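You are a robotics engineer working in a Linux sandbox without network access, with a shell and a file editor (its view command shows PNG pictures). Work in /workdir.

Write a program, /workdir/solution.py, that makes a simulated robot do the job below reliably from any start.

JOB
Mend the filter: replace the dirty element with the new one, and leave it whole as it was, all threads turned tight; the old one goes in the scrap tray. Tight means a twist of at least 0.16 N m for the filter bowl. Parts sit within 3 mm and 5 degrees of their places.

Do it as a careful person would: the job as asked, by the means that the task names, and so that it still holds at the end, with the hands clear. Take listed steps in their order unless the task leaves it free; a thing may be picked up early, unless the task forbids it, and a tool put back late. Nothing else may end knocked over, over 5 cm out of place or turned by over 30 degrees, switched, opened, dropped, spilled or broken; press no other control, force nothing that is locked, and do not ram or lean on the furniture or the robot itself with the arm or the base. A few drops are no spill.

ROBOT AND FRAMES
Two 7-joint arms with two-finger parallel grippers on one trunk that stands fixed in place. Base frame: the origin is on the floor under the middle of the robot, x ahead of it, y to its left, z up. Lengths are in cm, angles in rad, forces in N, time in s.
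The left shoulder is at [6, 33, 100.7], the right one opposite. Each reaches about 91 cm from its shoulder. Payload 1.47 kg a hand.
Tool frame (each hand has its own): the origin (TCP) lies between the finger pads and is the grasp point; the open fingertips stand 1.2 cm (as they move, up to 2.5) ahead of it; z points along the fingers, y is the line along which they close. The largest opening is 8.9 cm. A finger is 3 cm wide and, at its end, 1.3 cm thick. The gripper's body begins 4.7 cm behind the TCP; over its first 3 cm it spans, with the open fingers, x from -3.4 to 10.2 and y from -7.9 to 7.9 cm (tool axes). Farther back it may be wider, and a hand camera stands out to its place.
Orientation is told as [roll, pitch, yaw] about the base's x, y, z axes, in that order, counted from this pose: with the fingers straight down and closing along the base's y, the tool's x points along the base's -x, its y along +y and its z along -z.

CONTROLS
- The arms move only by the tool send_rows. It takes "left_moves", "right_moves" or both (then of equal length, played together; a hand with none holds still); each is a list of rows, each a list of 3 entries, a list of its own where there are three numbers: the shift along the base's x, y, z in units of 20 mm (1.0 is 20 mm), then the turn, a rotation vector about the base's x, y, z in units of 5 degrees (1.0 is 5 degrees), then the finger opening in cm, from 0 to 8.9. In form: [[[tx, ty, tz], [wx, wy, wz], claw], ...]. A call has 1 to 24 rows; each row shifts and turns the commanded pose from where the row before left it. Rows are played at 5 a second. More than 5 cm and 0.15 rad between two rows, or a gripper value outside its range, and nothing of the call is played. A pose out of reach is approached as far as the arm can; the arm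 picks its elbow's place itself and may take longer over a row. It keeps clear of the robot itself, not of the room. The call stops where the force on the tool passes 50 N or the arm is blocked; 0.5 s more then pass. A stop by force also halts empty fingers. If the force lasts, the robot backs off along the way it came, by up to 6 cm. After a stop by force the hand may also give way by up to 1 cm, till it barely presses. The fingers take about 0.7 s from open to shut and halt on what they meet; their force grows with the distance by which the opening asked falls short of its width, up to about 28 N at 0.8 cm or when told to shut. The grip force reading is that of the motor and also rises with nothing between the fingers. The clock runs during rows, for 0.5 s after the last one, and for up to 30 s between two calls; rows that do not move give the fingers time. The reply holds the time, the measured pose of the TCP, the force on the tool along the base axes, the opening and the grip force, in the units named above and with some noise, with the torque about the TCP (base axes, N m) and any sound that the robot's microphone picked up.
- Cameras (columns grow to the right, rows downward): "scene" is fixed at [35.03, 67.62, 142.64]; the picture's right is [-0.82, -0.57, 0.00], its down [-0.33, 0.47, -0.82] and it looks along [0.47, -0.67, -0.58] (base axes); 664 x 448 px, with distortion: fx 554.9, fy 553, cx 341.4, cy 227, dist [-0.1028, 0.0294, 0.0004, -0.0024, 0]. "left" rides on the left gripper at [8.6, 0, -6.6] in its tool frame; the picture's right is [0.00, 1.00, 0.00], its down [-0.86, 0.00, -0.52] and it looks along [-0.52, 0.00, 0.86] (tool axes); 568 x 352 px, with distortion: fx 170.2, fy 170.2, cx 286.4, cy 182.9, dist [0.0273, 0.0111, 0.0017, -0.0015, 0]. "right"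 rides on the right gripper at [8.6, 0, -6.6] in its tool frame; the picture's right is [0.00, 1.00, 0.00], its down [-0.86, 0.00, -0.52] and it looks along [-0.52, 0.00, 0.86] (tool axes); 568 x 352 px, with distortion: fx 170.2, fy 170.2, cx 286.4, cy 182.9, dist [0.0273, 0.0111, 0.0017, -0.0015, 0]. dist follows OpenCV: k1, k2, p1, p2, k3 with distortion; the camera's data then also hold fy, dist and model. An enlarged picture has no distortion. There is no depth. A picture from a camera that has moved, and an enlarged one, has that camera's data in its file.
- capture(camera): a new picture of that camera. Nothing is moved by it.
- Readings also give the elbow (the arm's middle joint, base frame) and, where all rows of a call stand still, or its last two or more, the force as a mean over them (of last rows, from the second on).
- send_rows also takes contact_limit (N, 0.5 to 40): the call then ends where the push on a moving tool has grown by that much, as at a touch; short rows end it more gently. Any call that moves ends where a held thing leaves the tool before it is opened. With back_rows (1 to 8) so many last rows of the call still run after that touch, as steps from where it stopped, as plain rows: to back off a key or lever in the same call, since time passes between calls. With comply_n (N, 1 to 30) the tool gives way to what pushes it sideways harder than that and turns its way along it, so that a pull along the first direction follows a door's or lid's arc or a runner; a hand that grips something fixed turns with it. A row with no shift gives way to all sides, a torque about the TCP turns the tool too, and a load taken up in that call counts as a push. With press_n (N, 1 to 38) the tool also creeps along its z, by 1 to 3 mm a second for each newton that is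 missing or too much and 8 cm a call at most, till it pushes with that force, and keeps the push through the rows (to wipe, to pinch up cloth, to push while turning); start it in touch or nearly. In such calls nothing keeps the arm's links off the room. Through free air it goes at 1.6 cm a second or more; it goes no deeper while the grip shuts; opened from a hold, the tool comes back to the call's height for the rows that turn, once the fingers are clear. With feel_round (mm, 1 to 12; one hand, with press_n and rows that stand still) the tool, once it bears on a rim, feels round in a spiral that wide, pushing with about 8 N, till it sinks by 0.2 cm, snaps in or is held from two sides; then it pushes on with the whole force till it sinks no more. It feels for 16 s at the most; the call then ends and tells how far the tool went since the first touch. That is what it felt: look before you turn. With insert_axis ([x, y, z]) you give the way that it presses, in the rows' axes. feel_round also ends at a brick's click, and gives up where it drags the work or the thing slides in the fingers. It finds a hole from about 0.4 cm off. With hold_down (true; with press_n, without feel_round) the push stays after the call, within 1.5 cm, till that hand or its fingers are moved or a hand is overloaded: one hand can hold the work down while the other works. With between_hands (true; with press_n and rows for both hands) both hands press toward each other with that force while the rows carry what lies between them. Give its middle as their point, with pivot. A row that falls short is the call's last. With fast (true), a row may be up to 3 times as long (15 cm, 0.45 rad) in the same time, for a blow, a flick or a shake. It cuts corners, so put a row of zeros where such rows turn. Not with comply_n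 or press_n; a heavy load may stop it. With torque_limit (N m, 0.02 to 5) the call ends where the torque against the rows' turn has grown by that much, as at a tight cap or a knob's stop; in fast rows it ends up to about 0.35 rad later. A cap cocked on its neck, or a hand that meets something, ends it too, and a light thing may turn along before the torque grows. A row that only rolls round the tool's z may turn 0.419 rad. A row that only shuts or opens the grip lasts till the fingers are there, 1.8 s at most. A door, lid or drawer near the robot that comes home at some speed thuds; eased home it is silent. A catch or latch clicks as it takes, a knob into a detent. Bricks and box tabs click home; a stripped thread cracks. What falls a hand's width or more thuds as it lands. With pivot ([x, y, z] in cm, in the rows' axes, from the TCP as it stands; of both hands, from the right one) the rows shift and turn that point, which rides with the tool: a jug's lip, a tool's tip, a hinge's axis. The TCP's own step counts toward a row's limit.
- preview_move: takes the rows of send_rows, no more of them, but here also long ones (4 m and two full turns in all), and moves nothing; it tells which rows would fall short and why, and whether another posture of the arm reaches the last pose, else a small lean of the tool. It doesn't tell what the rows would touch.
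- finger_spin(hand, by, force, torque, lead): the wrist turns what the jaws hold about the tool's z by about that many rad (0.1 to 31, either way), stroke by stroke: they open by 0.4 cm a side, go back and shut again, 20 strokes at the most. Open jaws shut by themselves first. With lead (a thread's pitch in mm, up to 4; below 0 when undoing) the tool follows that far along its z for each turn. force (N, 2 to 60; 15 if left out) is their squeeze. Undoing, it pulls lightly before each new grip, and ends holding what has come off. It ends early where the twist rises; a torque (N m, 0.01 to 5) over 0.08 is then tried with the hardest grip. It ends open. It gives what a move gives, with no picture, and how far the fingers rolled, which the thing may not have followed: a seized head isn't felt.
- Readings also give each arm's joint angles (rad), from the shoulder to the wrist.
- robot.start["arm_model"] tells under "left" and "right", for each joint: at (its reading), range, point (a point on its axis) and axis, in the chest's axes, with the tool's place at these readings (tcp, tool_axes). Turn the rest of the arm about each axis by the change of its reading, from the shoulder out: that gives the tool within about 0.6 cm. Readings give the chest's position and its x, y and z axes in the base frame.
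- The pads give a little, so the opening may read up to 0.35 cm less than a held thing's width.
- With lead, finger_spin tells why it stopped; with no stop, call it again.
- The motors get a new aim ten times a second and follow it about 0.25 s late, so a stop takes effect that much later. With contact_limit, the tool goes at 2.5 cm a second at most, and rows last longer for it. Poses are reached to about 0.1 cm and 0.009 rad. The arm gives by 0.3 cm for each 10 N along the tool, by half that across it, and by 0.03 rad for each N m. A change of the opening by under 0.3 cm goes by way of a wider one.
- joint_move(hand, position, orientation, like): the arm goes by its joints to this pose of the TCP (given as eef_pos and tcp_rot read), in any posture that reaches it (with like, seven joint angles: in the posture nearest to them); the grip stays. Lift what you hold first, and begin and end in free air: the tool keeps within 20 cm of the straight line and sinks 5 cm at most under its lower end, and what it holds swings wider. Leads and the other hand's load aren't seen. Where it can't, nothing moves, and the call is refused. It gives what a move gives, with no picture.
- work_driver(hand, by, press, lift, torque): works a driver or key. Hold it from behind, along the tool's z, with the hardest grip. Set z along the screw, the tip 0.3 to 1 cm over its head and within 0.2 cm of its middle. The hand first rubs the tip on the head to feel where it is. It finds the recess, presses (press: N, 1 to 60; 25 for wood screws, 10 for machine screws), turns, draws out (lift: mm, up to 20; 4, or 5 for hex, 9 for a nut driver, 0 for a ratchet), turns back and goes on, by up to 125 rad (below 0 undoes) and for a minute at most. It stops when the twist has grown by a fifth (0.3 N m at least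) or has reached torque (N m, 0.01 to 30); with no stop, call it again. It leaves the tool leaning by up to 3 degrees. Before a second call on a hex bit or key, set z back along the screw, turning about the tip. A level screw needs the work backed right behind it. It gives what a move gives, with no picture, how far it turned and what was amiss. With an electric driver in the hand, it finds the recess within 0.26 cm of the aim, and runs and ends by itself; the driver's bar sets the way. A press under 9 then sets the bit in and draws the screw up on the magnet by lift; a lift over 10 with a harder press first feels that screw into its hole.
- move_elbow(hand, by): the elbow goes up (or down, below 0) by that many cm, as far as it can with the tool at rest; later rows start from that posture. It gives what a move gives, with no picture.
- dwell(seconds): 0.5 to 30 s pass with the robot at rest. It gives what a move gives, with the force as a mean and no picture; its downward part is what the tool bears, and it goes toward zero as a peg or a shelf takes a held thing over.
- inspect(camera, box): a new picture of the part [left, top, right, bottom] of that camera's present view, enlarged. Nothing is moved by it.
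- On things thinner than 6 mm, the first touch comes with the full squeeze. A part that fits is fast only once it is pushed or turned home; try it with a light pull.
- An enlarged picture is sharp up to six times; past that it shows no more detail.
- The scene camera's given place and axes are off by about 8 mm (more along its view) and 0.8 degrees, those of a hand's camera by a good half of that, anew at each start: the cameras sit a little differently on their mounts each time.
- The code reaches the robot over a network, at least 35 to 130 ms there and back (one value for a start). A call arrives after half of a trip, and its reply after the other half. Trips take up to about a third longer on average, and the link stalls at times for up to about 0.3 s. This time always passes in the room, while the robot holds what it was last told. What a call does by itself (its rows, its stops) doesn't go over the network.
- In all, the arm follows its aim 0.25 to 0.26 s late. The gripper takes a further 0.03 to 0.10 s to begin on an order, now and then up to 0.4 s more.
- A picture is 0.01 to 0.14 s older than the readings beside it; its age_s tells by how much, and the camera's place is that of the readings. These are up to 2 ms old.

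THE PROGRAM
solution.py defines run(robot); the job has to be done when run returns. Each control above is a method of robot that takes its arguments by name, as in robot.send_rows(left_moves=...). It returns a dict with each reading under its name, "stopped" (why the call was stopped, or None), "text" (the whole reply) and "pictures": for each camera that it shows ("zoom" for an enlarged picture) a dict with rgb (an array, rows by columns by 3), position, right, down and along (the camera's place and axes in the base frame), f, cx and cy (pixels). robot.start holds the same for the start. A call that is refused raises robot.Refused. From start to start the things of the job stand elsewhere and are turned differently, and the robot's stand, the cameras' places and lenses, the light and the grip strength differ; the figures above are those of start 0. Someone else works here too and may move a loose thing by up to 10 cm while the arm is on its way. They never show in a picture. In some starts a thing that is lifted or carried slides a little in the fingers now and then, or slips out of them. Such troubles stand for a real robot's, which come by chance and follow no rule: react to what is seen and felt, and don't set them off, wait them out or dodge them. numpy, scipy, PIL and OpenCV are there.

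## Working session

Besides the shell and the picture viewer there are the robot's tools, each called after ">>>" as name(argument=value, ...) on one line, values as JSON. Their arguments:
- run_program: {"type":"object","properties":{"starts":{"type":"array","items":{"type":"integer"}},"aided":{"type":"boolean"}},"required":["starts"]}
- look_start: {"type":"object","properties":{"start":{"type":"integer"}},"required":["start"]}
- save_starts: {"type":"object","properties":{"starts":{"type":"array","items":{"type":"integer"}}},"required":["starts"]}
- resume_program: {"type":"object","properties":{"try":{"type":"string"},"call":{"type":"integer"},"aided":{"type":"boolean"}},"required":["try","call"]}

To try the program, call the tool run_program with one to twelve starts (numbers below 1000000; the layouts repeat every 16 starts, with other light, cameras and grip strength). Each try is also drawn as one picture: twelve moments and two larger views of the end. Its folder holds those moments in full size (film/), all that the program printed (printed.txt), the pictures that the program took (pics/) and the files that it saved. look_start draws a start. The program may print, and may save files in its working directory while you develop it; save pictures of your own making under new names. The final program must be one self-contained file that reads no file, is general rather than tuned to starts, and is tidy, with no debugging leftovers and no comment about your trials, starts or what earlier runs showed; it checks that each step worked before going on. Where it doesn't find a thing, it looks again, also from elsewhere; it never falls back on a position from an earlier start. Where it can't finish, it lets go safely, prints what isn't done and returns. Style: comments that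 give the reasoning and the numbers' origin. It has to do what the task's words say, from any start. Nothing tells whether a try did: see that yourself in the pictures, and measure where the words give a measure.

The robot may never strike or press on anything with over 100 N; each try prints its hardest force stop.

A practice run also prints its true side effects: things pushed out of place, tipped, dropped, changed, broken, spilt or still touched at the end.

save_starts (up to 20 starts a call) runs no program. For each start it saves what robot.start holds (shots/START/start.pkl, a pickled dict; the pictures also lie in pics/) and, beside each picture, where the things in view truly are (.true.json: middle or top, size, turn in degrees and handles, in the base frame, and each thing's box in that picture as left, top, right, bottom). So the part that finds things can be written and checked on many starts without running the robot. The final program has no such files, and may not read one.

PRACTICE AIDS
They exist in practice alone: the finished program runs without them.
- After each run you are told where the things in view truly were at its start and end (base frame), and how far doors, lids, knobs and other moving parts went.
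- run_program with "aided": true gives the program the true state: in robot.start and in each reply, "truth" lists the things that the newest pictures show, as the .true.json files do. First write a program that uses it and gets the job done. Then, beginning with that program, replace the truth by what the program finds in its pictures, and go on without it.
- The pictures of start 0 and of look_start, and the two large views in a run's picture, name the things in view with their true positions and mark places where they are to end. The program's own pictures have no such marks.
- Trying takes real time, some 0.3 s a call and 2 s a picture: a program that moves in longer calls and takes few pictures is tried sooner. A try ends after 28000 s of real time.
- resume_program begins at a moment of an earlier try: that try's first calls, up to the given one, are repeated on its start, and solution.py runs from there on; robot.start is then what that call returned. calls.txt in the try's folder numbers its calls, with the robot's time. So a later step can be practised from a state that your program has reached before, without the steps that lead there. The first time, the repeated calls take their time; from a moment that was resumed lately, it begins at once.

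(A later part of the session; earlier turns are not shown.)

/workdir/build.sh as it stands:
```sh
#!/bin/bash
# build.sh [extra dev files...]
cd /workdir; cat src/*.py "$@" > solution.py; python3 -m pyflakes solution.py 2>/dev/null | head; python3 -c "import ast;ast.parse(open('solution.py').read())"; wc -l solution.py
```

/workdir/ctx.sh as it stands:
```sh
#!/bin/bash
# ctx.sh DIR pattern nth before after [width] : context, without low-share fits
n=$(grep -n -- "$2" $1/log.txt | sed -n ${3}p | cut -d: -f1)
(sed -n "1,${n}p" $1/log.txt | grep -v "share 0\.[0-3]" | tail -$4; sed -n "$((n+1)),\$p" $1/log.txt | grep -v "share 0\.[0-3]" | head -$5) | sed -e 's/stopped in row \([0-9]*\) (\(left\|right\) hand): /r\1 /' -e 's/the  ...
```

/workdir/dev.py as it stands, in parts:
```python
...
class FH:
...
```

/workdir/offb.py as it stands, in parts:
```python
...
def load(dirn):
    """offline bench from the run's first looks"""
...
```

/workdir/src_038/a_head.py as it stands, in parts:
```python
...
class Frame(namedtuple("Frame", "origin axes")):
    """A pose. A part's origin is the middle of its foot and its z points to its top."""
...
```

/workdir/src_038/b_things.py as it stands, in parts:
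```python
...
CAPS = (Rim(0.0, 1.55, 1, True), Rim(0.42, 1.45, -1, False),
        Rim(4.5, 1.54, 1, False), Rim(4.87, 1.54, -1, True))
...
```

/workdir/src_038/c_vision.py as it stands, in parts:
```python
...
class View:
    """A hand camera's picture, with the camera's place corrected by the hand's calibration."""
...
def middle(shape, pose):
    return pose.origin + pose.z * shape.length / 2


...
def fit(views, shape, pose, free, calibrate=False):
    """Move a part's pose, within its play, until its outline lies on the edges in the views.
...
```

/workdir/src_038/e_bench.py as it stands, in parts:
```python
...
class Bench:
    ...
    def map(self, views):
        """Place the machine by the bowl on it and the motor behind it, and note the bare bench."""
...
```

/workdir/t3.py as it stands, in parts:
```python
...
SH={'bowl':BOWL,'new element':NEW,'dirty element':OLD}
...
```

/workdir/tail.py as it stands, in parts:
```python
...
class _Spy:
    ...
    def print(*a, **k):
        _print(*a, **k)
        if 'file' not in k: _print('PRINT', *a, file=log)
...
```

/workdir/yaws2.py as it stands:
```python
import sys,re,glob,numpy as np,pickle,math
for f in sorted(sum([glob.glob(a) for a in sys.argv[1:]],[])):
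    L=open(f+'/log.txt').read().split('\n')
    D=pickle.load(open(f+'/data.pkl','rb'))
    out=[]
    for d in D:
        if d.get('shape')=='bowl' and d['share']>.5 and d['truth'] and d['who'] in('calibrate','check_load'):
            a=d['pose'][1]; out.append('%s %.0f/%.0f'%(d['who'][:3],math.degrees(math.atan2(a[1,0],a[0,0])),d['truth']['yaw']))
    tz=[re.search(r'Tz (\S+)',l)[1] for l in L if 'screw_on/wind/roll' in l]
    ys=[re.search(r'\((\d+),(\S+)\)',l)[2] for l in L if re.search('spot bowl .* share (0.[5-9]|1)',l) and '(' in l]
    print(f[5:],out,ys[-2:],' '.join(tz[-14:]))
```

```bash
cd /workdir && sed -i "s/r'\\\\((\\\\d+),(\\\\S+)\\\\)'/r'\\\\((\\\\d+), (\\\\S+)\\\\)'/" yaws2.py && python3 yaws2.py 'runs/039*' 'runs/038*'
```

```text
038_start16 ['cal -90/-90', 'cal -90/-90', 'che -29/-30', 'che -165/-151'] ['3.0', '-11.0'] 
038_start17 ['cal -90/-90', 'cal -90/-90', 'che 105/106', 'che -96/-96'] ['-96.0', '-88.0'] -0.01 0.01 0.04 0.01 -0.03 0.09 0.1 0.17 0.19 0.23 0.23 0.26
038_start18 ['cal -90/-90', 'cal -90/-90', 'che -30/-29', 'che 180/-180', 'che 30/53', 'che -96/-96'] ['-96.0', '-90.0'] -0.01 0.02 -0.03 0.03 0.02 0.01 0.1 0.13 0.16 0.2 0.21 0.21 0.32
038_start19 ['cal -90/-90', 'cal -90/-90', 'che -44/-45', 'che 135/-166', 'che -96/-96'] ['-96.0', '-92.0'] 0.03 -0.03 0.02 0.06 0.02 -0.01 0.06 0.14 0.14 0.15 0.18 0.23 0.23 0.33
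038_start21 ['cal -90/-90', 'cal -90/-90', 'che -30/-31', 'che -165/-158', 'che -135/-138', 'che -95/-95'] ['-96.0', '-91.0'] 0.04 0.04 0.05 0.02 0.06 0.05 0.09 0.19 0.15 0.19 0.22 0.21 0.31
038_start22 ['cal -90/-90', 'cal -90/-90', 'che -30/-30', 'che 120/146', 'che -95/-96'] ['-95.0', '-87.0'] 0.0 -0.02 0.05 0.01 0.04 0.02 0.06 0.15 0.15 0.22 0.2 0.27
038_start24 ['cal -90/-90', 'cal -90/-90', 'che -45/-45', 'che -119/-120', 'che -105/-146', 'che -96/-96'] ['-96.0', '-87.0'] 0.06 0.01 0.03 0.02 0.05 0.01 0.06 0.14 0.18 0.23 0.25 0.29
038_start28 ['cal -89/-90', 'cal -89/-90', 'che -60/-61', 'che -120/-120', 'che 120/116', 'che -95/-96'] ['-97.0', '-89.0'] -0.02 -0.04 0.0 0.02 -0.01 0.02 0.1 0.19 0.19 0.19 0.25 0.25
038_start29 ['cal -89/-90', 'cal -89/-90', 'che -45/-45', 'che -44/-46', 'che 105/87', 'che 85/83'] ['83.0', '90.0'] 0.02 0.08 0.06 0.02 0.01 0.01 0.08 0.14 0.14 0.15 0.21 0.26 0.25
038_start30 ['cal -90/-90', 'cal -90/-90', 'che -45/-45', 'che -75/-76', 'che -75/-74', 'che -0/1', 'che -96/-96'] ['-95.0', '-91.0'] 0.01 0.0 0.03 0.01 0.01 0.03 0.05 0.11 0.11 0.2 0.29 0.28
038_start31 ['cal -90/-90', 'cal -90/-90', 'che -30/-30', 'che -75/-76', 'che -180/178', 'che -96/-96'] ['-96.0', '-91.0'] -0.01 -0.01 0.03 0.01 0.03 0.01 0.1 0.1 0.21 0.18 0.25 0.27
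038_start37 ['cal -90/-90', 'cal -90/-90', 'che -30/-30', 'che 30/0', 'che -96/-96'] ['-96.0', '-89.0'] 0.04 -0.06 0.01 0.02 0.0 0.02 0.11 0.18 0.17 0.19 0.24 0.28
039_start32 ['cal -90/-90', 'cal -90/-90', 'che -29/-30', 'che -96/-100'] ['-100.0', '-93.0'] 0.04 0.01 0.0 0.01 0.0 0.02 0.08 0.15 0.17 0.22 0.23 0.23
039_start33 ['cal -90/-90', 'cal -90/-90', 'che -45/-42', 'che -96/-96'] ['-96.0', '-88.0'] 0.02 0.01 0.01 -0.04 0.06 0.03 0.09 0.18 0.18 0.22 0.23 0.29
039_start34 ['cal -90/-90', 'cal -90/-90', 'che -30/-30', 'che -96/-97'] ['-97.0', '-91.0'] 0.06 0.01 0.05 0.06 0.05 0.06 0.08 0.12 0.2 0.26 0.28
039_start35 ['cal -90/-90', 'cal -90/-90', 'che -45/-45', 'che -95/-95'] ['-95.0', '-88.0'] 0.01 0.02 0.03 0.02 0.03 0.04 0.04 0.11 0.16 0.24 0.2 0.25
039_start38 ['cal -90/-90', 'cal -90/-90', 'che -44/-45', 'che -95/-95'] ['-94.0', '-86.0'] 0.05 0.01 0.02 0.03 0.04 0.0 0.11 0.13 0.2 0.21 0.21 0.23
039_start39 ['cal -90/-90', 'cal -90/-90', 'che -45/-45', 'che -96/-100'] ['-101.0', '-97.0'] -0.04 0.06 0.09 0.04 -0.01 0.03 0.11 0.12 0.17 0.21 0.29 0.31
039_start40 ['cal 90/-90', 'cal 90/-90', 'che 136/-44', 'che 84/-96'] ['-96.0', '-90.0'] 0.04 -0.03 0.03 0.03 -0.01 0.04 0.08 0.13 0.14 0.18 0.19 0.26 0.3
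039_start43 ['cal 90/-90', 'cal 90/-90', 'che 135/-44', 'che 84/-96'] ['-96.0', '-88.0'] -0.06 -0.01 0.0 0.05 0.02 0.05 0.08 0.15 0.19 0.22 0.18 0.26
039_start44 ['cal -90/-90', 'cal -90/-90', 'che -45/-42', 'che -97/-96'] ['-96.0', '-90.0'] 0.05 0.05 0.0 0.04 0.04 0.01 0.1 0.15 0.2 0.2 0.22 0.21 0.31
039_start45 ['cal -90/-90', 'cal -90/-90', 'che -44/-44', 'che -96/-96'] ['-96.0', '-90.0'] 0.07 0.01 -0.01 0.06 0.03 0.04 0.12 0.15 0.17 0.18 0.24 0.23 0.29
039_start46 ['cal -89/-90', 'cal -89/-90', 'che -30/-30', 'che -95/-95'] ['-96.0', '-96.0'] 0.01 -0.01 0.0 0.05 0.06 0.16 0.13 0.19 0.21 0.13 0.21 0.27 0.15 0.27
039_start47 ['cal -90/-90', 'cal -90/-90', 'che -30/-31', 'che -96/-95'] ['-95.0', '-87.0'] 0.0 -0.01 0.0 0.03 0.04 0.03 0.04 0.19 0.15 0.24 0.21 0.26
```

```bash
cd /workdir && for r in 018 019 027 034 035 038 039; do echo -n "$r: "; grep -l "since the first touch" runs/${r}*/log.txt | wc -l; done; for s in 34 40 43 45 47; do echo "== $s"; ./ctx.sh runs/039_start$s "since the first touch" 1 15 0 210 | grep -v "FIT.*spot"; done
```

```text
018: 3
019: 6
027: 4
034: 0
035: 3
038: 2
039: 5
== 34
143 224.1 l take/grip/probe 11 [55.7,18.08,77.39] [-0.003,0.0,0.269] F [-0.6,0.3,0.3] w 4.84 q [0.274,-0.007,0.642,-2.578]  
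147 227.1 l grip/grip/set_fingers 3 [55.69,18.09,77.39] [-0.003,0.0,0.269] F [-0.7,0.3,-0.4] w 3.08 q [0.274,-0.007,0.641,-2.578]  
148 228.5 l take/grip/probe 4 [55.67,18.19,79.43] [-0.005,0.0,0.269] F [-0.7,1.2,-0.4] w 3.08 q [0.269,-0.007,0.688,-2.578]  
149 229.4 l hover/travel/move 1 [55.68,18.11,79.39] [-0.003,0.0,0.157] F [-1.1,-0.3,0.1] w 3.08 q [0.248,-0.023,0.689,-2.679]  
150 233.3 l hover/travel/move 15 [68.58,3.81,86.68] [-0.005,-0.005,0.012] F [0.0,0.0,0.0] w 3.08 q [0.396,-0.059,1.246,-2.669]  
   FIT 43 check_load new element left share 0.93 [68.34,3.73,86.08] tilt 0.7 err [-0.26,-0.07,0.28] (0,67.0) 
      INHAND true [-0.02,-0.02,0.87] was [0.18,-0.0,0.68] tool tilt 0.4
154 235.4 l carry/put/move 1 [68.68,3.84,86.54] [0.002,-0.002,0.012] F [0.3,-0.7,-1.0] w 3.08 q [0.4,-0.065,1.262,-2.667]  
155 236.6 l carry/put/probe 3 [68.66,3.92,85.37] [0.005,-0.009,0.012] F [0.0,0.0,-0.6] w 3.08 q [0.398,-0.07,1.223,-2.663]  
156 237.8 l carry/put/creep_to 3 [68.72,4.06,85.34] [0.007,-0.009,0.011] F [-0.2,0.1,0.1] w 3.08 q [0.398,-0.072,1.223,-2.665]  
157 239.8 l carry/put/probe 22 [68.85,4.11,84.47] [0.003,-0.013,0.011] F [0.2,0.8,-0.3] w 3.08 q [0.393,-0.073,1.197,-2.667] STOP r7 touch
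   FIT 45 check_load new element left share 0.75 [68.45,3.95,83.92] tilt 0.5 err [-0.35,-0.15,0.32] (1,67.0) 
      INHAND true [-0.05,0.02,0.88] was [0.25,-0.09,0.59] tool tilt 0.8
161 245.6 l fit_new_element/carry/put 4 [68.52,4.02,82.86] [-0.002,-0.005,0.011] F [-0.2,0.3,0.2] w 3.08 q [0.387,-0.075,1.161,-2.665] STOP r4 it sank and bears again,or is held from two sides; the commanded po
== 40
142 223.3 l grip/travel/move 1 [59.35,19.69,82.85] [0.003,0.003,0.265] F [0.5,-1.3,-1.0] w 4.9 q [0.251,0.002,0.831,-2.632]  
143 226.1 l take/grip/probe 11 [59.35,19.89,77.59] [0.003,0.003,0.265] F [0.4,0.0,-1.0] w 4.9 q [0.269,0.021,0.712,-2.649]  
147 229.0 l grip/grip/set_fingers 3 [59.38,19.88,77.63] [0.003,0.003,0.265] F [-0.8,-0.1,-1.2] w 3.08 q [0.269,0.021,0.712,-2.648]  
148 231.2 l take/grip/probe 4 [59.36,19.88,79.41] [0.003,0.003,0.265] F [0.6,-0.5,0.2] w 3.08 q [0.267,0.017,0.752,-2.646]  
149 232.0 l hover/travel/move 1 [59.35,19.86,79.41] [0.003,0.004,0.131] F [0.5,0.2,-0.1] w 3.08 q [0.241,-0.005,0.75,-2.765]  
150 235.7 l hover/travel/move 13 [68.76,8.93,87.14] [0.002,-0.002,0.007] F [-0.2,0.2,1.0] w 3.04 q [0.344,-0.031,1.197,-2.752]  
   FIT 43 check_load new element left share 0.77 [68.65,8.99,86.22] tilt 0.7 err [-0.05,0.09,0.22] (1,-48.0) 
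      INHAND true [0.03,-0.0,1.1] was [0.05,-0.0,0.95] tool tilt 0.1
154 238.6 l carry/put/move 1 [68.68,8.9,87.13] [0.003,0.012,0.007] F [0.1,0.4,0.2] w 3.04 q [0.344,-0.031,1.223,-2.752]  
155 239.8 l carry/put/probe 3 [68.6,8.96,85.84] [0.003,0.012,0.009] F [-1.0,0.7,-0.1] w 3.04 q [0.34,-0.033,1.19,-2.752]  
156 241.9 l carry/put/probe 22 [68.59,8.99,84.34] [0.005,0.014,0.007] F [-1.2,0.2,-0.5] w 3.04 q [0.339,-0.037,1.159,-2.751] STOP r8 touch
   FIT 45 check_load new element left share 0.84 [68.54,9.1,83.47] tilt 0.3 err [-0.06,0.1,0.17] (0,-48.0) 
      INHAND true [-0.03,0.03,1.09] was [0.08,0.09,0.88] tool tilt 0.9
160 250.0 l fit_new_element/carry/put 4 [68.41,9.04,83.13] [0.0,-0.012,0.009] F [-0.1,0.0,0.2] w 3.04 q [0.333,-0.049,1.077,-2.74] STOP r4 it sank and bears again,or is held from two sides; the commanded pose i
== 43
152 220.1 r grip/travel/move 1 [62.36,10.64,82.69] [-0.007,-0.002,0.26] F [-0.2,-0.2,-0.5] w 4.89 q [0.449,-0.592,1.381,-2.567]  
153 222.9 r take/grip/probe 11 [62.29,10.62,77.4] [-0.007,-0.002,0.26] F [0.5,-0.9,-0.6] w 4.89 q [0.429,-0.606,1.271,-2.545]  
157 225.7 r grip/grip/set_fingers 3 [62.28,10.65,77.38] [-0.007,-0.002,0.26] F [-0.8,-0.3,0.6] w 3.08 q [0.429,-0.606,1.271,-2.545]  
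158 227.0 r take/grip/probe 4 [62.38,10.65,79.42] [-0.007,-0.002,0.26] F [0.6,0.1,-0.5] w 3.08 q [0.435,-0.597,1.309,-2.555]  
159 227.8 r hover/travel/move 1 [62.34,10.66,79.37] [-0.007,0.0,0.183] F [-0.6,0.6,-0.8] w 3.08 q [0.44,-0.586,1.309,-2.48]  
160 230.6 r hover/travel/move 11 [68.62,-1.09,87.04] [-0.002,0.004,-0.002] F [0.6,0.5,-0.7] w 3.08 q [0.248,-0.513,1.41,-2.501]  
   FIT 44 check_load new element right share 0.99 [68.55,-1.2,86.41] tilt 0.6 err [-0.15,-0.1,0.21] (0,176.0) 
      INHAND true [-0.07,0.02,0.88] was [0.09,-0.0,0.7] tool tilt 0.3
164 232.6 r carry/put/move 1 [68.57,-1.09,86.97] [-0.007,-0.011,0.0] F [-0.1,-0.7,-0.4] w 3.08 q [0.239,-0.522,1.384,-2.487]  
165 233.7 r carry/put/probe 3 [68.55,-1.05,85.54] [-0.007,-0.011,0.0] F [0.2,-0.1,0.6] w 3.08 q [0.204,-0.588,1.361,-2.461]  
166 235.9 r carry/put/probe 22 [68.48,-0.96,84.14] [-0.007,-0.009,0.0] F [-0.1,0.5,-0.5] w 3.08 q [0.201,-0.59,1.333,-2.454] STOP r8 touch
   FIT 46 check_load new element right share 0.85 [68.5,-0.99,83.49] tilt 0.7 err [-0.1,0.01,0.19] (1,176.0) 
      INHAND true [-0.05,-0.04,0.93] was [0.08,-0.07,0.67] tool tilt 0.7
170 239.8 r fit_new_element/carry/put 4 [68.54,-1.0,82.86] [0.002,-0.003,-0.002] F [0.1,-0.2,1.8] w 3.08 q [0.192,-0.586,1.307,-2.454] STOP r4 it sank and bears again,or is held from two sides; the commanded po
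== 45
150 238.1 l take/grip/probe 11 [57.4,11.93,77.52] [0.002,-0.002,0.269] F [0.2,0.1,-0.2] w 4.88 q [0.379,-0.014,0.714,-2.473]  
154 240.9 l grip/grip/set_fingers 3 [57.39,11.93,77.52] [0.002,-0.002,0.269] F [0.0,-0.6,0.6] w 3.09 q [0.379,-0.014,0.712,-2.473]  
155 242.3 l take/grip/probe 4 [57.36,11.94,79.43] [0.002,-0.002,0.269] F [0.0,-0.6,-0.2] w 3.09 q [0.374,-0.016,0.754,-2.473]  
156 243.3 l hover/travel/move 2 [57.45,11.93,79.46] [0.004,-0.003,-0.01] F [-0.4,0.0,-0.5] w 3.09 q [0.321,-0.059,0.756,-2.721]  
157 246.5 l hover/travel/move 12 [68.46,9.06,87.09] [0.003,-0.011,0.011] F [1.1,0.1,0.2] w 3.09 q [0.333,-0.052,1.173,-2.738]  
   FIT 46 check_load new element left share 0.88 [68.27,9.1,86.27] tilt 0.1 err [-0.23,0.0,0.27] (0,-64.0) 
      INHAND true [-0.09,0.05,1.01] was [0.06,0.0,0.8] tool tilt 0.5
161 248.7 l carry/put/move 1 [68.52,9.1,86.88] [0.004,-0.007,0.011] F [0.1,-0.1,-0.2] w 3.09 q [0.332,-0.052,1.173,-2.74]  
162 249.9 l carry/put/probe 3 [68.42,8.93,85.63] [0.005,-0.007,0.009] F [-0.1,0.1,-0.3] w 3.09 q [0.333,-0.054,1.145,-2.737]  
163 251.2 l carry/put/creep_to 3 [68.61,8.98,85.57] [0.004,-0.007,0.011] F [0.4,0.8,0.1] w 3.09 q [0.332,-0.054,1.147,-2.737]  
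164 253.1 l carry/put/probe 22 [68.58,8.98,84.48] [0.005,-0.007,0.011] F [0.2,0.2,-0.6] w 3.09 q [0.33,-0.058,1.124,-2.735] STOP r7 touch
   FIT 48 check_load new element left share 0.87 [68.59,9.05,83.75] tilt 0.5 err [-0.21,0.05,0.25] (1,-64.0) 
      INHAND true [-0.16,-0.01,1.03] was [0.14,0.06,0.74] tool tilt 0.4
168 257.9 l fit_new_element/carry/put 4 [68.39,9.0,83.08] [0.007,-0.023,0.014] F [-1.3,-0.2,1.0] w 3.09 q [0.332,-0.07,1.061,-2.721] STOP r4 it sank and bears again,or is held from two sides; the commanded pose
== 47
171 263.1 l take/grip/probe 11 [63.3,24.61,77.33] [0.007,-0.002,0.258] F [-0.3,0.3,-0.2] w 4.86 q [0.017,-0.134,0.763,-2.648]  
175 266.3 l grip/grip/set_fingers 3 [63.31,24.61,77.35] [0.007,-0.002,0.258] F [-0.9,0.9,-0.4] w 3.09 q [0.017,-0.134,0.763,-2.648]  
176 267.7 l take/grip/probe 4 [63.25,24.62,79.45] [0.007,-0.002,0.258] F [-0.2,0.4,0.4] w 3.09 q [0.01,-0.127,0.805,-2.651]  
177 268.6 l hover/travel/move 1 [63.26,24.67,79.37] [0.007,-0.002,0.351] F [0.0,0.1,-1.1] w 3.09 q [0.024,-0.115,0.805,-2.569]  
178 273.6 l hover/travel/move 20 [68.41,-1.07,86.78] [0.007,-0.003,-0.005] F [0.3,0.6,0.2] w 3.09 q [0.428,-0.213,1.415,-2.585]  
   FIT 58 check_load new element left share 0.89 [68.32,-0.99,86.17] tilt 0.5 err [-0.18,0.11,0.17] (0,-30.0) 
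      INHAND true [-0.08,-0.04,0.81] was [0.03,0.0,0.76] tool tilt 0.4
182 275.9 l carry/put/move 1 [68.55,-1.15,86.73] [-0.002,-0.007,-0.005] F [-0.2,-0.9,-0.7] w 3.09 q [0.422,-0.209,1.403,-2.585]  
183 277.1 l carry/put/probe 3 [68.65,-1.13,85.49] [-0.002,-0.007,-0.005] F [-0.6,-0.2,0.7] w 3.09 q [0.419,-0.211,1.37,-2.583]  
184 278.0 l put/creep_to/move 1 [68.63,-1.14,85.44] [-0.002,-0.007,-0.005] F [0.1,0.1,0.3] w 3.09 q [0.419,-0.211,1.37,-2.583]  
185 280.0 l carry/put/probe 22 [68.69,-1.12,84.35] [-0.002,-0.005,-0.005] F [-0.9,1.0,0.7] w 3.09 q [0.415,-0.215,1.344,-2.581] STOP r7 touch
   FIT 60 check_load new element left share 0.82 [68.6,-1.04,83.71] tilt 0.4 err [-0.1,0.06,0.11] (1,-30.0) 
      INHAND true [0.02,0.03,0.78] was [0.1,0.07,0.65] tool tilt 0.4
189 284.9 l fit_new_element/carry/put 4 [68.56,-0.99,82.81] [0.0,-0.005,-0.003] F [0.0,0.5,0.7] w 3.09 q [0.407,-0.218,1.295,-2.573] STOP r4 it sank and bears again,or is held from two sides; the commanded pose
```

```bash
cd /workdir && cat t3.py | head -40; cat > t24.py <<'E'
from t3 import *
import glob
from multiprocessing import Pool
VAR={'base':CAPS,
 'r+.02':tuple(r._replace(radius=r.radius+.02) for r in CAPS),
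 'r+.04':tuple(r._replace(radius=r.radius+.04) for r in CAPS),
 'top+.1':CAPS[:2]+tuple(r._replace(height=r.height+.1) for r in CAPS[2:]),
 'r+.02,top+.1':tuple(r._replace(radius=r.radius+.02,height=r.height+.1*(r.height>2)) for r in CAPS),
 'r+.04,top+.1':tuple(r._replace(radius=r.radius+.04,height=r.height+.1*(r.height>2)) for r in CAPS),
}
def one(f):
    D=pickle.load(open(f,'rb')); out=[]
    for d in D:
        if d['who'] in('check_load','spot') and d['shape']!='bowl' and d['share']>.6 and d['truth'] and d['truth']['tilt']<5:
            h=FH(); h.tool=Frame(*d['tool']); h.width=d['w']; h.mount=Frame(*d['mount']); v=View(d['pic'],h)
            row=[]
            for k,c in VAR.items():
                sh=SH[d['shape']]._replace(rims=c)
                p,s=fit([v],sh,Frame(*d['guess']),d['free'])
                e=(middle(sh,p)-d['truth']['centre'])@v.tool.axes
                row.append([*e,s])
            out.append((d['who']+' '+d['shape'],row))
    return out
with Pool(4) as P: R=sum(P.map(one,sorted(glob.glob('runs/03[89]*/data.pkl'))),[])
for w in sorted({r[0] for r in R}):
    A=np.array([r[1] for r in R if r[0]==w]); print(w,len(A))
    for i,k in enumerate(VAR): print('   %-14s'%k,'median',np.median(A[:,i],0).round(2),'sd',A[:,i].std(0).round(2))
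E
./build.sh >/dev/null; python3 t24.py
```

```text
from dev import *
SH={'bowl':BOWL,'new element':NEW,'dirty element':OLD}
def vw(d):
    h=FH();h.tool=Frame(*d['tool']);h.width=d['w'];h.mount=Frame(*d['mount']);return View(d['pic'],h)
if __name__=='__main__':
    D=pickle.load(open(sys.argv[1]+'/data.pkl','rb'));ims=[]
    for i in map(int,sys.argv[2:]):
        d=D[i];v=vw(d)
        if d['who']=='look': ims.append(np.ascontiguousarray(v.picture['rgb'][:,:,::-1]));continue
        print(i,d['who'],d['share'],v.picture['rgb'].shape,d['truth'])
        ims.append(overlay(v,SH[d['shape']],Frame(*d['pose'])))
    montage(ims,'v/a.png',3,1)
check_load dirty element 24
   base           median [-0.04 -0.   -0.09  0.91] sd [0.14 0.06 0.11 0.07]
   r+.02          median [-0.06 -0.   -0.08  0.88] sd [0.14 0.06 0.11 0.09]
   r+.04          median [-0.07 -0.01 -0.08  0.89] sd [0.15 0.06 0.13 0.11]
   top+.1         median [-0.07 -0.01  0.    0.89] sd [0.14 0.06 0.11 0.1 ]
   r+.02,top+.1   median [-0.1  -0.01  0.01  0.9 ] sd [0.14 0.06 0.11 0.15]
   r+.04,top+.1   median [-0.11 -0.01 -0.01  0.87] sd [0.16 0.06 0.14 0.16]
check_load new element 31
   base           median [ 0.06  0.05 -0.16  0.93] sd [0.1  0.07 0.07 0.07]
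   r+.02          median [ 0.05  0.05 -0.16  0.91] sd [0.1  0.08 0.07 0.08]
   r+.04          median [ 0.04  0.05 -0.16  0.86] sd [0.1  0.08 0.08 0.08]
   top+.1         median [ 0.03  0.05 -0.07  0.9 ] sd [0.1  0.07 0.08 0.11]
   r+.02,top+.1   median [ 0.03  0.05 -0.07  0.83] sd [0.1  0.07 0.09 0.11]
   r+.04,top+.1   median [ 0.03  0.05 -0.08  0.8 ] sd [0.11 0.08 0.1  0.12]
spot dirty element 68
   base           median [-0.01  0.03 -0.07  0.97] sd [0.1  0.06 0.16 0.09]
   r+.02          median [-0.05  0.03 -0.05  0.96] sd [0.1  0.06 0.17 0.09]
   r+.04          median [-0.1   0.03 -0.02  0.95] sd [0.11 0.06 0.19 0.1 ]
   top+.1         median [-0.04  0.03  0.01  0.95] sd [0.09 0.06 0.16 0.08]
   r+.02,top+.1   median [-0.08  0.03  0.03  0.94] sd [0.1  0.06 0.18 0.09]
   r+.04,top+.1   median [-0.13  0.03  0.06  0.94] sd [0.11 0.06 0.2  0.1 ]
spot new element 139
   base           median [ 0.    0.05 -0.07  0.96] sd [0.09 0.08 0.09 0.04]
   r+.02          median [-0.04  0.05 -0.03  0.94] sd [0.09 0.08 0.09 0.04]
   r+.04          median [-0.07  0.05  0.    0.92] sd [0.09 0.08 0.1  0.04]
   top+.1         median [-0.02  0.05  0.03  0.94] sd [0.09 0.08 0.08 0.04]
   r+.02,top+.1   median [-0.06  0.05  0.07  0.92] sd [0.09 0.08 0.09 0.05]
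   r+.04,top+.1   median [-0.09  0.05  0.09  0.91] sd [0.09 0.08 0.09 0.07]
```

```bash
cd /workdir && ./build.sh topple.py lay.py tail.py
```

```text
1702 solution.py
```

>>> run_program(starts=[16,20,23,25,26,27,28,29,30,31,36,41], aided=true)

```text
start 16: the program ran to its end; ended at 567 s after 360 calls; force stops 0; side effects: none; picture: runs/040_start16/film.png
truly, at the start (base frame, cm): element middle [72.9, 20.5, 76.5], turned 51.0 degrees; filter bowl middle [68.5, 4.0, 83.0], turned -90.0 degrees; dirty element middle [68.5, 4.0, 82.0], turned -90.0 degrees; filter scrap top [62.3, -18.3, 74.4], turned -122.0 degrees; scrap tray middle [62.3, -18.3, 75.7], turned -122.0 degrees
truly, at the end (base frame, cm): element middle [68.5, 4.1, 82.0], turned 78.0 degrees; filter bowl middle [68.5, 4.0, 83.0], turned -89.0 degrees; dirty element middle [62.1, -18.3, 76.9], turned -105.0 degrees; filter scrap top [62.3, -18.3, 74.4], turned -122.0 degrees; scrap tray middle [62.3, -18.3, 75.7], turned -122.0 degrees
done: find the parts
toppled toward -128
laid [58.6 -2.6 76.8] 1
done: take the bowl off
done: put the dirty element in the scrap tray
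done: fit the new element
the bowl's last steps took 0.22 N m
done: screw the bowl on tight

start 20: the program ran to its end; ended at 515 s after 344 calls; force stops 0; side effects: none; picture: runs/040_start20/film.png
truly, at the start (base frame, cm): element middle [70.4, 29.2, 76.5], turned -156.0 degrees; filter bowl middle [68.5, 14.0, 83.0], turned -90.0 degrees; dirty element middle [68.5, 14.0, 82.0], turned -90.0 degrees; filter scrap top [63.1, -8.5, 74.4], turned -81.0 degrees; scrap tray middle [63.1, -8.5, 75.7], turned -81.0 degrees
truly, at the end (base frame, cm): element middle [68.5, 14.1, 82.0], turned 160.0 degrees; filter bowl middle [68.5, 14.0, 83.0], turned -89.0 degrees; dirty element middle [63.5, -8.4, 76.9], turned 15.0 degrees; filter scrap top [63.1, -8.5, 74.4], turned -81.0 degrees; scrap tray middle [63.1, -8.5, 75.7], turned -81.0 degrees
done: find the parts
toppled toward 109
laid [55.5 10.9 76.6] 22
done: take the bowl off
done: put the dirty element in the scrap tray
done: fit the new element
the bowl's last steps took 0.23 N m
done: screw the bowl on tight

start 23: the program ran to its end; ended at 537 s after 368 calls; force stops 0; side effects: none; picture: runs/040_start23/film.png
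truly, at the start (base frame, cm): element middle [65.1, 32.1, 76.5], turned 103.0 degrees; filter bowl middle [68.5, 4.0, 83.0], turned -90.0 degrees; dirty element middle [68.5, 4.0, 82.0], turned -90.0 degrees; filter scrap top [72.0, -24.4, 74.4], turned -64.0 degrees
truly, at the end (base frame, cm): element middle [68.5, 4.1, 82.0], turned 82.0 degrees; filter bowl middle [68.5, 4.0, 83.0], turned -91.0 degrees; dirty element middle [72.4, -24.3, 76.9], turned -120.0 degrees; filter scrap top [72.0, -24.4, 74.4], turned -64.0 degrees; scrap tray middle [72.0, -24.4, 75.7], turned -64.0 degrees
done: find the parts
toppled toward 138
done: take the bowl off
done: put the dirty element in the scrap tray
the new element has left the fingers
done: fit the new element
the bowl's last steps took 0.25 N m
done: screw the bowl on tight

start 25: the program ran to its end; ended at 678 s after 479 calls; force stops 0; side effects: none; picture: runs/040_start25/film.png
truly, at the start (base frame, cm): element middle [77.0, 27.3, 76.5], turned -43.0 degrees; filter bowl middle [68.5, 4.0, 83.0], turned -90.0 degrees; dirty element middle [68.5, 4.0, 82.0], turned -90.0 degrees; filter scrap top [61.8, -16.1, 74.4], turned -93.0 degrees; plastic cup middle [35.0, 78.0, 90.8], turned -81.0 degrees; plastic cup middle [22.0, 78.0, 90.8], turned -90.0 degrees; cup stack middle [35.0, 78.0, 87.7], turned -81.0 degrees; cup stack middle [22.0, 78.0, 87.7], turned -90.0 degrees; plastic cup middle [35.0, 91.0, 90.8], turned -63.0 degrees; cup stack middle [35.0, 91.0, 87.7], turned -63.0 degrees; cup stack middle [22.0, 91.0, 87.7], turned -72.0 degrees; duct tape middle [55.0, 85.0, 82.4], turned 0.0 degrees; scrap tray middle [61.8, -16.1, 75.7], turned -93.0 degrees
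truly, at the end (base frame, cm): element middle [68.5, 4.0, 82.0], turned -28.0 degrees; filter bowl middle [82.5, 16.8, 78.5], turned 139.0 degrees; dirty element middle [62.0, -16.2, 76.9], turned -60.0 degrees; filter scrap top [61.8, -16.1, 74.4], turned -93.0 degrees; scrap tray middle [61.8, -16.1, 75.7], turned -93.0 degrees
done: find the parts
toppled toward 143
laid [60.7 17.  76.8] 3
done: take the bowl off
done: put the dirty element in the scrap tray
done: fit the new element
stopped, as the bowl could not be put in its place. Not done: screw the bowl on tight

start 26: the program ran to its end; ended at 540 s after 369 calls; force stops 1, the hardest at 50 N; side effects: none; picture: runs/040_start26/film.png
truly, at the start (base frame, cm): element middle [76.3, 25.6, 76.5], turned 71.0 degrees; filter bowl middle [68.5, 14.0, 83.0], turned -90.0 degrees; dirty element middle [68.5, 14.0, 82.0], turned -90.0 degrees; filter scrap top [67.9, -13.8, 74.4], turned -107.0 degrees; scrap tray middle [67.9, -13.8, 75.7], turned -107.0 degrees
truly, at the end (base frame, cm): element middle [68.6, 14.0, 82.0], turned 72.0 degrees; filter bowl middle [68.5, 14.0, 83.0], turned 89.0 degrees; dirty element middle [67.8, -13.8, 76.9], turned -150.0 degrees; filter scrap top [67.9, -13.8, 74.4], turned -107.0 degrees; scrap tray middle [67.9, -13.8, 75.7], turned -107.0 degrees
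done: find the parts
the left hand did not get where it was sent
the left hand did not get where it was sent
the left hand did not get where it was sent
the bowl has left the fingers
the bowl has left the fingers
done: take the bowl off
done: put the dirty element in the scrap tray
done: fit the new element
the bowl's last steps took 0.25 N m
done: screw the bowl on tight

start 27: the program ran to its end; ended at 548 s after 362 calls; force stops 0; side effects: none; picture: runs/040_start27/film.png
truly, at the start (base frame, cm): element middle [62.3, 10.6, 76.5], turned -168.0 degrees; filter bowl middle [68.5, -1.0, 83.0], turned -90.0 degrees; dirty element middle [68.5, -1.0, 82.0], turned -90.0 degrees; filter scrap top [70.3, -23.0, 74.4], turned -79.0 degrees; scrap tray middle [70.3, -23.0, 75.7], turned -79.0 degrees
truly, at the end (base frame, cm): element middle [68.6, -1.0, 82.0], turned 176.0 degrees; filter bowl middle [68.5, -1.0, 83.0], turned -88.0 degrees; dirty element middle [70.3, -22.6, 76.9], turned 75.0 degrees; filter scrap top [70.3, -23.0, 74.4], turned -79.0 degrees; scrap tray middle [70.3, -23.0, 75.7], turned -79.0 degrees
done: find the parts
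toppled toward 130
laid [57.5 -1.6 76.8] 40
done: take the bowl off
done: put the dirty element in the scrap tray
done: fit the new element
the bowl's last steps took 0.24 N m
done: screw the bowl on tight

start 28: the program ran to its end; ended at 540 s after 351 calls; force stops 0; side effects: none; picture: runs/040_start28/film.png
truly, at the start (base frame, cm): element middle [59.3, 27.4, 76.5], turned 110.0 degrees; filter bowl middle [68.5, 14.0, 83.0], turned -90.0 degrees; dirty element middle [68.5, 14.0, 82.0], turned -90.0 degrees; filter scrap top [70.4, -9.6, 74.4], turned -77.0 degrees
truly, at the end (base frame, cm): element middle [68.6, 14.0, 82.0], turned -174.0 degrees; filter bowl middle [68.5, 14.0, 83.0], turned -104.0 degrees; dirty element middle [70.7, -9.6, 76.9], turned -120.0 degrees; filter scrap top [70.4, -9.6, 74.4], turned -77.0 degrees
done: find the parts
toppled toward -141
laid [54.8 15.4 76.8] 19
done: take the bowl off
done: put the dirty element in the scrap tray
done: fit the new element
the bowl's last steps took 0.23 N m
done: screw the bowl on tight

start 29: the program ran to its end; ended at 486 s after 331 calls; force stops 0; side effects: none; picture: runs/040_start29/film.png
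truly, at the start (base frame, cm): element middle [56.5, 19.2, 76.5], turned -44.0 degrees; filter bowl middle [68.5, 9.0, 83.0], turned -90.0 degrees; dirty element middle [68.5, 9.0, 82.0], turned -90.0 degrees; filter scrap top [69.1, -21.9, 74.4], turned -89.0 degrees; scrap tray middle [69.1, -21.9, 75.7], turned -89.0 degrees
truly, at the end (base frame, cm): element middle [68.6, 9.0, 82.0], turned -59.0 degrees; filter bowl middle [68.5, 9.0, 83.0], turned 92.0 degrees; dirty element middle [69.5, -21.8, 76.9], turned -135.0 degrees; filter scrap top [69.2, -21.9, 74.4], turned -89.0 degrees; scrap tray middle [69.2, -21.9, 75.7], turned -89.0 degrees
done: find the parts
toppled toward 145
laid [63.6 29.3 76.8] 45
done: take the bowl off
done: put the dirty element in the scrap tray
done: fit the new element
the bowl's last steps took 0.21 N m
done: screw the bowl on tight

start 30: the program ran to its end; ended at 312 s after 209 calls; force stops 0; side effects: filter bowl is still touched; picture: runs/040_start30/film.png
truly, at the start (base frame, cm): element middle [65.1, 22.5, 76.5], turned -65.0 degrees; filter bowl middle [68.5, 4.0, 83.0], turned -90.0 degrees; dirty element middle [68.5, 4.0, 82.0], turned -90.0 degrees; filter scrap top [63.1, -25.6, 74.4], turned -88.0 degrees; scrap tray middle [63.1, -25.6, 75.7], turned -88.0 degrees
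truly, at the end (base frame, cm): element middle [65.1, 22.5, 76.5], turned -65.0 degrees; filter bowl middle [58.8, -7.7, 96.8], turned 143.0 degrees; dirty element middle [68.5, 4.0, 82.0], turned -90.0 degrees; filter scrap top [63.1, -25.6, 74.4], turned -88.0 degrees; scrap tray middle [63.1, -25.6, 75.7], turned -88.0 degrees
done: find the parts
toppled toward 156
laid [56.4  1.3 76.7] 22
the left hand did not get where it was sent
the left hand did not get where it was sent
the left hand did not get where it was sent
the left hand did not get where it was sent
the left hand did not get where it was sent
the left hand did not get where it was sent
the left hand did not get where it was sent
the left hand did not get where it was sent
the left hand did not get where it was sent
the left hand did not get where it was sent
the left hand did not get where it was sent
the left hand did not get where it was sent
the left hand did not get where it was sent
the left hand did not get where it was sent
the left hand did not get where it was sent
stopped, as it was upset again and again. Not done: take the bowl off; put the dirty element in the scrap tray; fit the new element; screw the bowl on tight
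the hands are not clear, as the left hand did not get where it was sent

start 31: the program ran to its end; ended at 595 s after 369 calls; force stops 0; side effects: none; picture: runs/040_start31/film.png
truly, at the start (base frame, cm): element middle [69.7, 20.8, 76.5], turned -23.0 degrees; filter bowl middle [68.5, -1.0, 83.0], turned -90.0 degrees; dirty element middle [68.5, -1.0, 82.0], turned -90.0 degrees; filter scrap top [60.6, -24.3, 74.4], turned -120.0 degrees; plastic cup middle [35.0, 73.0, 90.8], turned -81.0 degrees; cup stack middle [35.0, 73.0, 87.7], turned -81.0 degrees; plastic cup middle [35.0, 86.0, 90.8], turned -63.0 degrees; duct tape middle [55.0, 80.0, 82.4], turned 0.0 degrees; cup stack middle [35.0, 86.0, 87.7], turned -63.0 degrees
truly, at the end (base frame, cm): element middle [68.5, -0.9, 82.0], turned -38.0 degrees; filter bowl middle [68.5, -1.0, 83.0], turned -89.0 degrees; dirty element middle [60.9, -24.4, 76.9], turned -30.0 degrees; filter scrap top [60.7, -24.3, 74.4], turned -120.0 degrees; scrap tray middle [60.7, -24.3, 75.7], turned -120.0 degrees
done: find the parts
toppled toward -166
laid [58.5 -6.7 76.8] 5
done: take the bowl off
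done: put the dirty element in the scrap tray
done: fit the new element
the bowl's last steps took 0.23 N m
done: screw the bowl on tight

start 36: the program ran to its end; ended at 502 s after 340 calls; force stops 0; side effects: none; picture: runs/040_start36/film.png
truly, at the start (base frame, cm): element middle [70.4, 29.2, 76.5], turned -156.0 degrees; filter bowl middle [68.5, 14.0, 83.0], turned -90.0 degrees; dirty element middle [68.5, 14.0, 82.0], turned -90.0 degrees; filter scrap top [63.1, -8.5, 74.4], turned -81.0 degrees; plastic cup middle [35.0, 88.0, 90.8], turned -81.0 degrees; plastic cup middle [22.0, 88.0, 90.8], turned -90.0 degrees; cup stack middle [35.0, 88.0, 87.7], turned -81.0 degrees; cup stack middle [22.0, 88.0, 87.7], turned -90.0 degrees; scrap tray middle [63.1, -8.5, 75.7], turned -81.0 degrees; plastic cup middle [35.0, 101.0, 90.8], turned -63.0 degrees; cup stack middle [35.0, 101.0, 87.7], turned -63.0 degrees
truly, at the end (base frame, cm): element middle [68.5, 14.0, 82.0], turned -106.0 degrees; filter bowl middle [68.5, 14.0, 83.0], turned -90.0 degrees; dirty element middle [63.1, -8.5, 76.9], turned -165.0 degrees; filter scrap top [63.1, -8.5, 74.4], turned -81.0 degrees; scrap tray middle [63.1, -8.5, 75.7], turned -81.0 degrees
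done: find the parts
toppled toward 126
laid [58.1  9.2 76.7] 37
done: take the bowl off
done: put the dirty element in the scrap tray
done: fit the new element
the bowl's last steps took 0.24 N m
done: screw the bowl on tight

start 41: the program ran to its end; ended at 525 s after 347 calls; force stops 0; side effects: none; picture: runs/040_start41/film.png
truly, at the start (base frame, cm): element middle [77.0, 27.3, 76.5], turned -43.0 degrees; filter bowl middle [68.5, 4.0, 83.0], turned -90.0 degrees; dirty element middle [68.5, 4.0, 82.0], turned -90.0 degrees; filter scrap top [61.8, -16.1, 74.4], turned -93.0 degrees; plastic cup middle [35.0, 78.0, 90.8], turned -81.0 degrees; plastic cup middle [22.0, 78.0, 90.8], turned -90.0 degrees; cup stack middle [35.0, 78.0, 87.7], turned -81.0 degrees; cup stack middle [22.0, 78.0, 87.7], turned -90.0 degrees; plastic cup middle [35.0, 91.0, 90.8], turned -63.0 degrees; plastic cup middle [22.0, 91.0, 90.8], turned -72.0 degrees; cup stack middle [35.0, 91.0, 87.7], turned -63.0 degrees; cup stack middle [22.0, 91.0, 87.7], turned -72.0 degrees; duct tape middle [55.0, 85.0, 82.4], turned 0.0 degrees
truly, at the end (base frame, cm): element middle [68.6, 4.0, 82.0], turned -55.0 degrees; filter bowl middle [68.5, 4.0, 83.0], turned -92.0 degrees; dirty element middle [61.7, -16.1, 76.9], turned -150.0 degrees; filter scrap top [61.8, -16.1, 74.4], turned -93.0 degrees; scrap tray middle [61.8, -16.1, 75.7], turned -93.0 degrees
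done: find the parts
toppled toward 76
laid [54.6  0.1 76.7] 40
done: take the bowl off
done: put the dirty element in the scrap tray
done: fit the new element
the bowl's last steps took 0.23 N m
done: screw the bowl on tight
```

```bash
cd /workdir && echo == 26; ./ctx.sh runs/040_start26 "did not get" 1 12 40 250
```

```text
== 26
97 155.9 l grip/travel/move 17 [61.72,1.98,86.32] [-0.005,-0.005,2.609] F [0.4,0.0,-0.2] w 7.18 q [0.815,0.307,1.115,-0.192]  
98 157.4 l grip/travel/move 1 [61.69,2.02,86.19] [-0.005,-0.005,2.609] F [-0.4,-0.3,0.2] w 7.18 q [0.815,0.307,1.114,-0.192]  
   FIT 29 spot bowl left share 0.91 [61.68,1.8,78.5] tilt 0.0 err [0.08,-0.1,-0.0] (0,-45.0) 
102 159.6 l grip/travel/move 1 [61.68,1.81,86.2] [-0.005,-0.005,2.609] F [-0.2,-1.1,0.4] w 7.18 q [0.815,0.307,1.115,-0.188]  
103 160.4 l grip/travel/move 1 [61.68,1.83,86.2] [-0.005,-0.005,2.609] F [0.0,0.3,-0.9] w 7.18 q [0.815,0.307,1.115,-0.188]  
104 164.0 l take/grip/probe 15 [61.71,1.87,79.03] [-0.005,-0.005,2.609] F [0.2,0.3,-0.3] w 7.18 q [0.815,0.36,0.974,-0.22]  
   FIT 31 spot bowl left share 0.86 [61.76,1.78,78.66] tilt 0.0 err [0.16,-0.12,0.16] (0,-45.0) 
108 166.9 l grip/grip/set_fingers 3 [61.72,1.88,79.08] [-0.005,-0.005,2.609] F [-0.1,-0.5,-0.5] w 5.15 q [0.815,0.36,0.976,-0.222]  
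109 168.3 l take/grip/probe 4 [61.72,2.0,81.08] [-0.005,-0.003,2.609] F [-0.5,0.0,-0.5] w 5.15 q [0.817,0.346,1.009,-0.215]  
110 171.0 l _lay/_topple/move 8 [61.7,1.94,82.65] [-0.002,-0.005,-2.623] F [1.0,0.3,0.0] w 5.21 q [0.939,0.503,1.082,0.752]  
111 173.4 l _lay/_topple/move 9 [58.05,-0.5,81.61] [0.028,1.171,-2.592] F [-2.1,-0.3,29.4] w 5.21 q [1.852,0.148,0.511,1.6]  
PRINT the left hand did not get where it was sent
112 177.1 l persist/recover/rise_clear 8 [57.81,-0.4,87.61] [-0.014,1.143,-2.628] F [-0.4,-0.2,-0.9] w 5.21 q [1.883,0.112,0.55,1.494]  
PRINT the left hand did not get where it was sent
113 180.9 l persist/recover/rise_clear 8 [57.94,-0.3,95.5] [-0.014,1.143,-2.632] F [-0.2,0.2,-0.8] w 5.21 q [1.922,0.065,0.616,1.395]  
114 183.4 l park/travel/move 9 [57.83,-0.27,95.53] [0.005,0.002,-2.62] F [0.4,-0.3,-0.3] w 5.21 q [1.164,0.518,1.337,0.803]  
115 188.4 l park/travel/move 22 [41.96,33.35,105.74] [0.009,0.003,-2.051] F [0.8,-0.2,-0.7] w 5.21 q [1.124,-0.494,1.506,1.56]  
116 193.9 l recover/park/unfold 0 [41.93,33.04,105.68] [0.0,-0.002,0.405] F [1.0,-1.0,-0.1] w 5.21 q [0.176,-0.059,1.368,-2.681]  
117 195.3 l _lay/travel/move 4 [42.03,33.01,105.6] [0.0,-0.005,0.848] F [-0.2,-0.2,-0.2] w 5.21 q [0.106,-0.038,1.363,-2.257]  
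118 199.1 l _lay/travel/move 20 [47.0,30.94,81.39] [0.056,0.009,0.815] F [-3.3,0.4,5.0] w 5.53 q [0.162,-0.031,0.684,-2.239] STOP r17 the force on the tool passed its limit at 50 N (the readings are from after the 
PRINT the left hand did not get where it was sent
119 202.9 l persist/recover/rise_clear 8 [47.01,31.07,89.25] [0.058,0.01,0.819] F [-0.1,1.1,-0.9] w 5.48 q [0.159,-0.044,0.927,-2.236]  
120 204.1 l park/travel/move 3 [47.01,31.03,89.2] [0.0,0.002,1.152] F [0.3,-0.3,-0.2] w 5.48 q [0.141,-0.01,0.86,-1.934]  
121 207.1 l park/travel/move 11 [42.1,32.88,105.56] [0.005,0.002,1.204] F [0.6,-0.7,-0.4] w 5.48 q [0.122,-0.038,1.37,-1.897]  
122 208.7 l recover/park/unfold 0 [42.01,33.0,105.68] [-0.002,0.0,0.401] F [-0.3,-0.1,-0.2] w 5.48 q [0.175,-0.058,1.368,-2.684]  
123 209.5 l hover/travel/move 1 [42.0,32.97,105.65] [-0.002,0.0,0.494] F [-0.2,-0.2,0.0] w 5.48 q [0.161,-0.052,1.367,-2.597]  
124 214.9 l hover/travel/move 24 [59.3,5.89,85.0] [0.0,-0.007,0.018] F [-0.1,-0.2,-1.1] w 5.31 q [0.421,-0.044,0.949,-2.625]  
125 215.9 l hover/travel/move 2 [61.75,2.07,84.92] [0.002,-0.003,-0.017] F [0.0,0.0,0.9] w 5.25 q [0.45,-0.061,1.044,-2.618]  
      INHAND true [3.05,-0.62,8.22] was [0.09,-0.0,0.42] tool tilt 0.2
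129 218.0 l carry/put/probe 10 [61.74,2.07,84.92] [0.0,-0.003,-0.017] F [0.0,-0.6,-0.5] w 0.0 q [0.45,-0.061,1.042,-2.618] STOP r1 the held thing left the tool;  
PRINT the bowl has left the fingers
130 219.4 l persist/recover/set_fingers 3 [61.75,2.07,84.94] [0.0,-0.003,-0.017] F [0.3,0.1,0.4] w 1.03 q [0.45,-0.061,1.042,-2.618]  
131 223.2 l persist/recover/rise_clear 8 [61.87,2.05,93.03] [0.0,-0.003,-0.017] F [1.1,0.9,-0.5] w 1.03 q [0.44,-0.061,1.237,-2.62]  
132 225.0 l persist/recover/set_fingers 3 [61.87,2.04,93.01] [0.0,-0.003,-0.017] F [0.7,0.9,0.1] w 8.84 q [0.442,-0.063,1.237,-2.62]  
   FIT 40 spot bowl left share 0.92 [58.68,1.45,76.93] tilt 90.0 err [-0.02,-0.05,0.23] (90,98.0) 
143 231.3 l recover/travel/move 1 [61.86,2.21,94.08] [0.0,-0.003,-0.017] F [0.9,-0.3,-0.2] w 8.84 q [0.438,-0.063,1.262,-2.621]  
144 233.2 l recover/travel/move 7 [76.31,25.34,93.75] [-0.017,-0.043,0.3] F [0.9,0.6,-1.2] w 8.84 q [0.101,-0.017,1.454,-2.73]  
145 234.0 l recover/travel/move 1 [76.31,25.37,93.92] [-0.016,-0.049,0.3] F [0.8,0.5,-0.2] w 8.84 q [0.103,-0.019,1.449,-2.726]  
   FIT 43 spot new element left share 0.95 [76.37,25.59,76.65] tilt 0.0 err [0.07,-0.01,0.15] (0,71.0) 
149 246.2 l take/grip/set_fingers 3 [76.31,25.36,93.92] [-0.018,-0.049,0.3] F [0.0,0.3,0.5] w 7.16 q [0.103,-0.019,1.449,-2.726]  
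150 251.6 l grip/travel/move 24 [62.35,6.81,94.03] [-0.424,0.485,2.555] F [0.7,0.4,-0.3] w 7.16 q [1.213,-0.401,0.428,0.391]  
151 253.6 l grip/travel/move 7 [58.36,1.33,94.13] [0.005,0.799,-2.943] F [0.0,1.0,0.6] w 7.16 q [1.693,-0.459,0.347,1.326]  
152 254.9 l grip/travel/move 3 [58.38,1.64,83.21] [0.004,0.799,-2.944] F [-0.3,-0.3,0.5] w 7.16 q [1.567,-0.398,0.11,1.449]  
   FIT 45 spot bowl left share 0.86 [58.69,1.45,76.93] tilt 90.0 err [-0.01,-0.05,0.23] (90,98.0) 
156 257.0 l grip/travel/move 1 [58.33,1.44,83.25] [0.004,0.799,-2.944] F [1.2,-0.2,-0.1] w 7.16 q [1.569,-0.398,0.113,1.449]  
157 260.2 l take/grip/probe 13 [58.23,1.28,77.22] [0.004,0.801,-2.944] F [0.9,-0.4,0.7] w 7.16 q [1.524,-0.347,0.019,1.517]  
   FIT 47 spot bowl left share 0.94 [58.7,1.46,76.87] tilt 90.0 err [-0.0,-0.04,0.17] (90,98.0) 
161 263.1 l grip/grip/set_fingers 3 [58.22,1.29,77.25] [0.003,0.8,-2.946] F [0.1,0.9,-0.3] w 5.19 q [1.524,-0.347,0.019,1.515]  
162 264.5 l take/grip/probe 4 [58.21,1.21,79.22] [0.003,0.8,-2.946] F [-0.8,0.0,-0.2] w 5.19 q [1.539,-0.356,0.051,1.489]  
163 266.7 l hover/travel/move 24 [58.59,1.15,85.09] [-0.26,0.74,3.018] F [-0.4,0.3,0.3] w 0.02 q [1.525,-0.463,0.255,1.216] STOP r8 the held thing left the tool;  
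PRINT the bowl has left the fingers
164 268.1 l persist/recover/set_fingers 3 [58.59,1.17,85.04] [-0.26,0.74,3.019] F [0.4,-0.1,-0.7] w 1.0 q [1.525,-0.463,0.253,1.218]  
```

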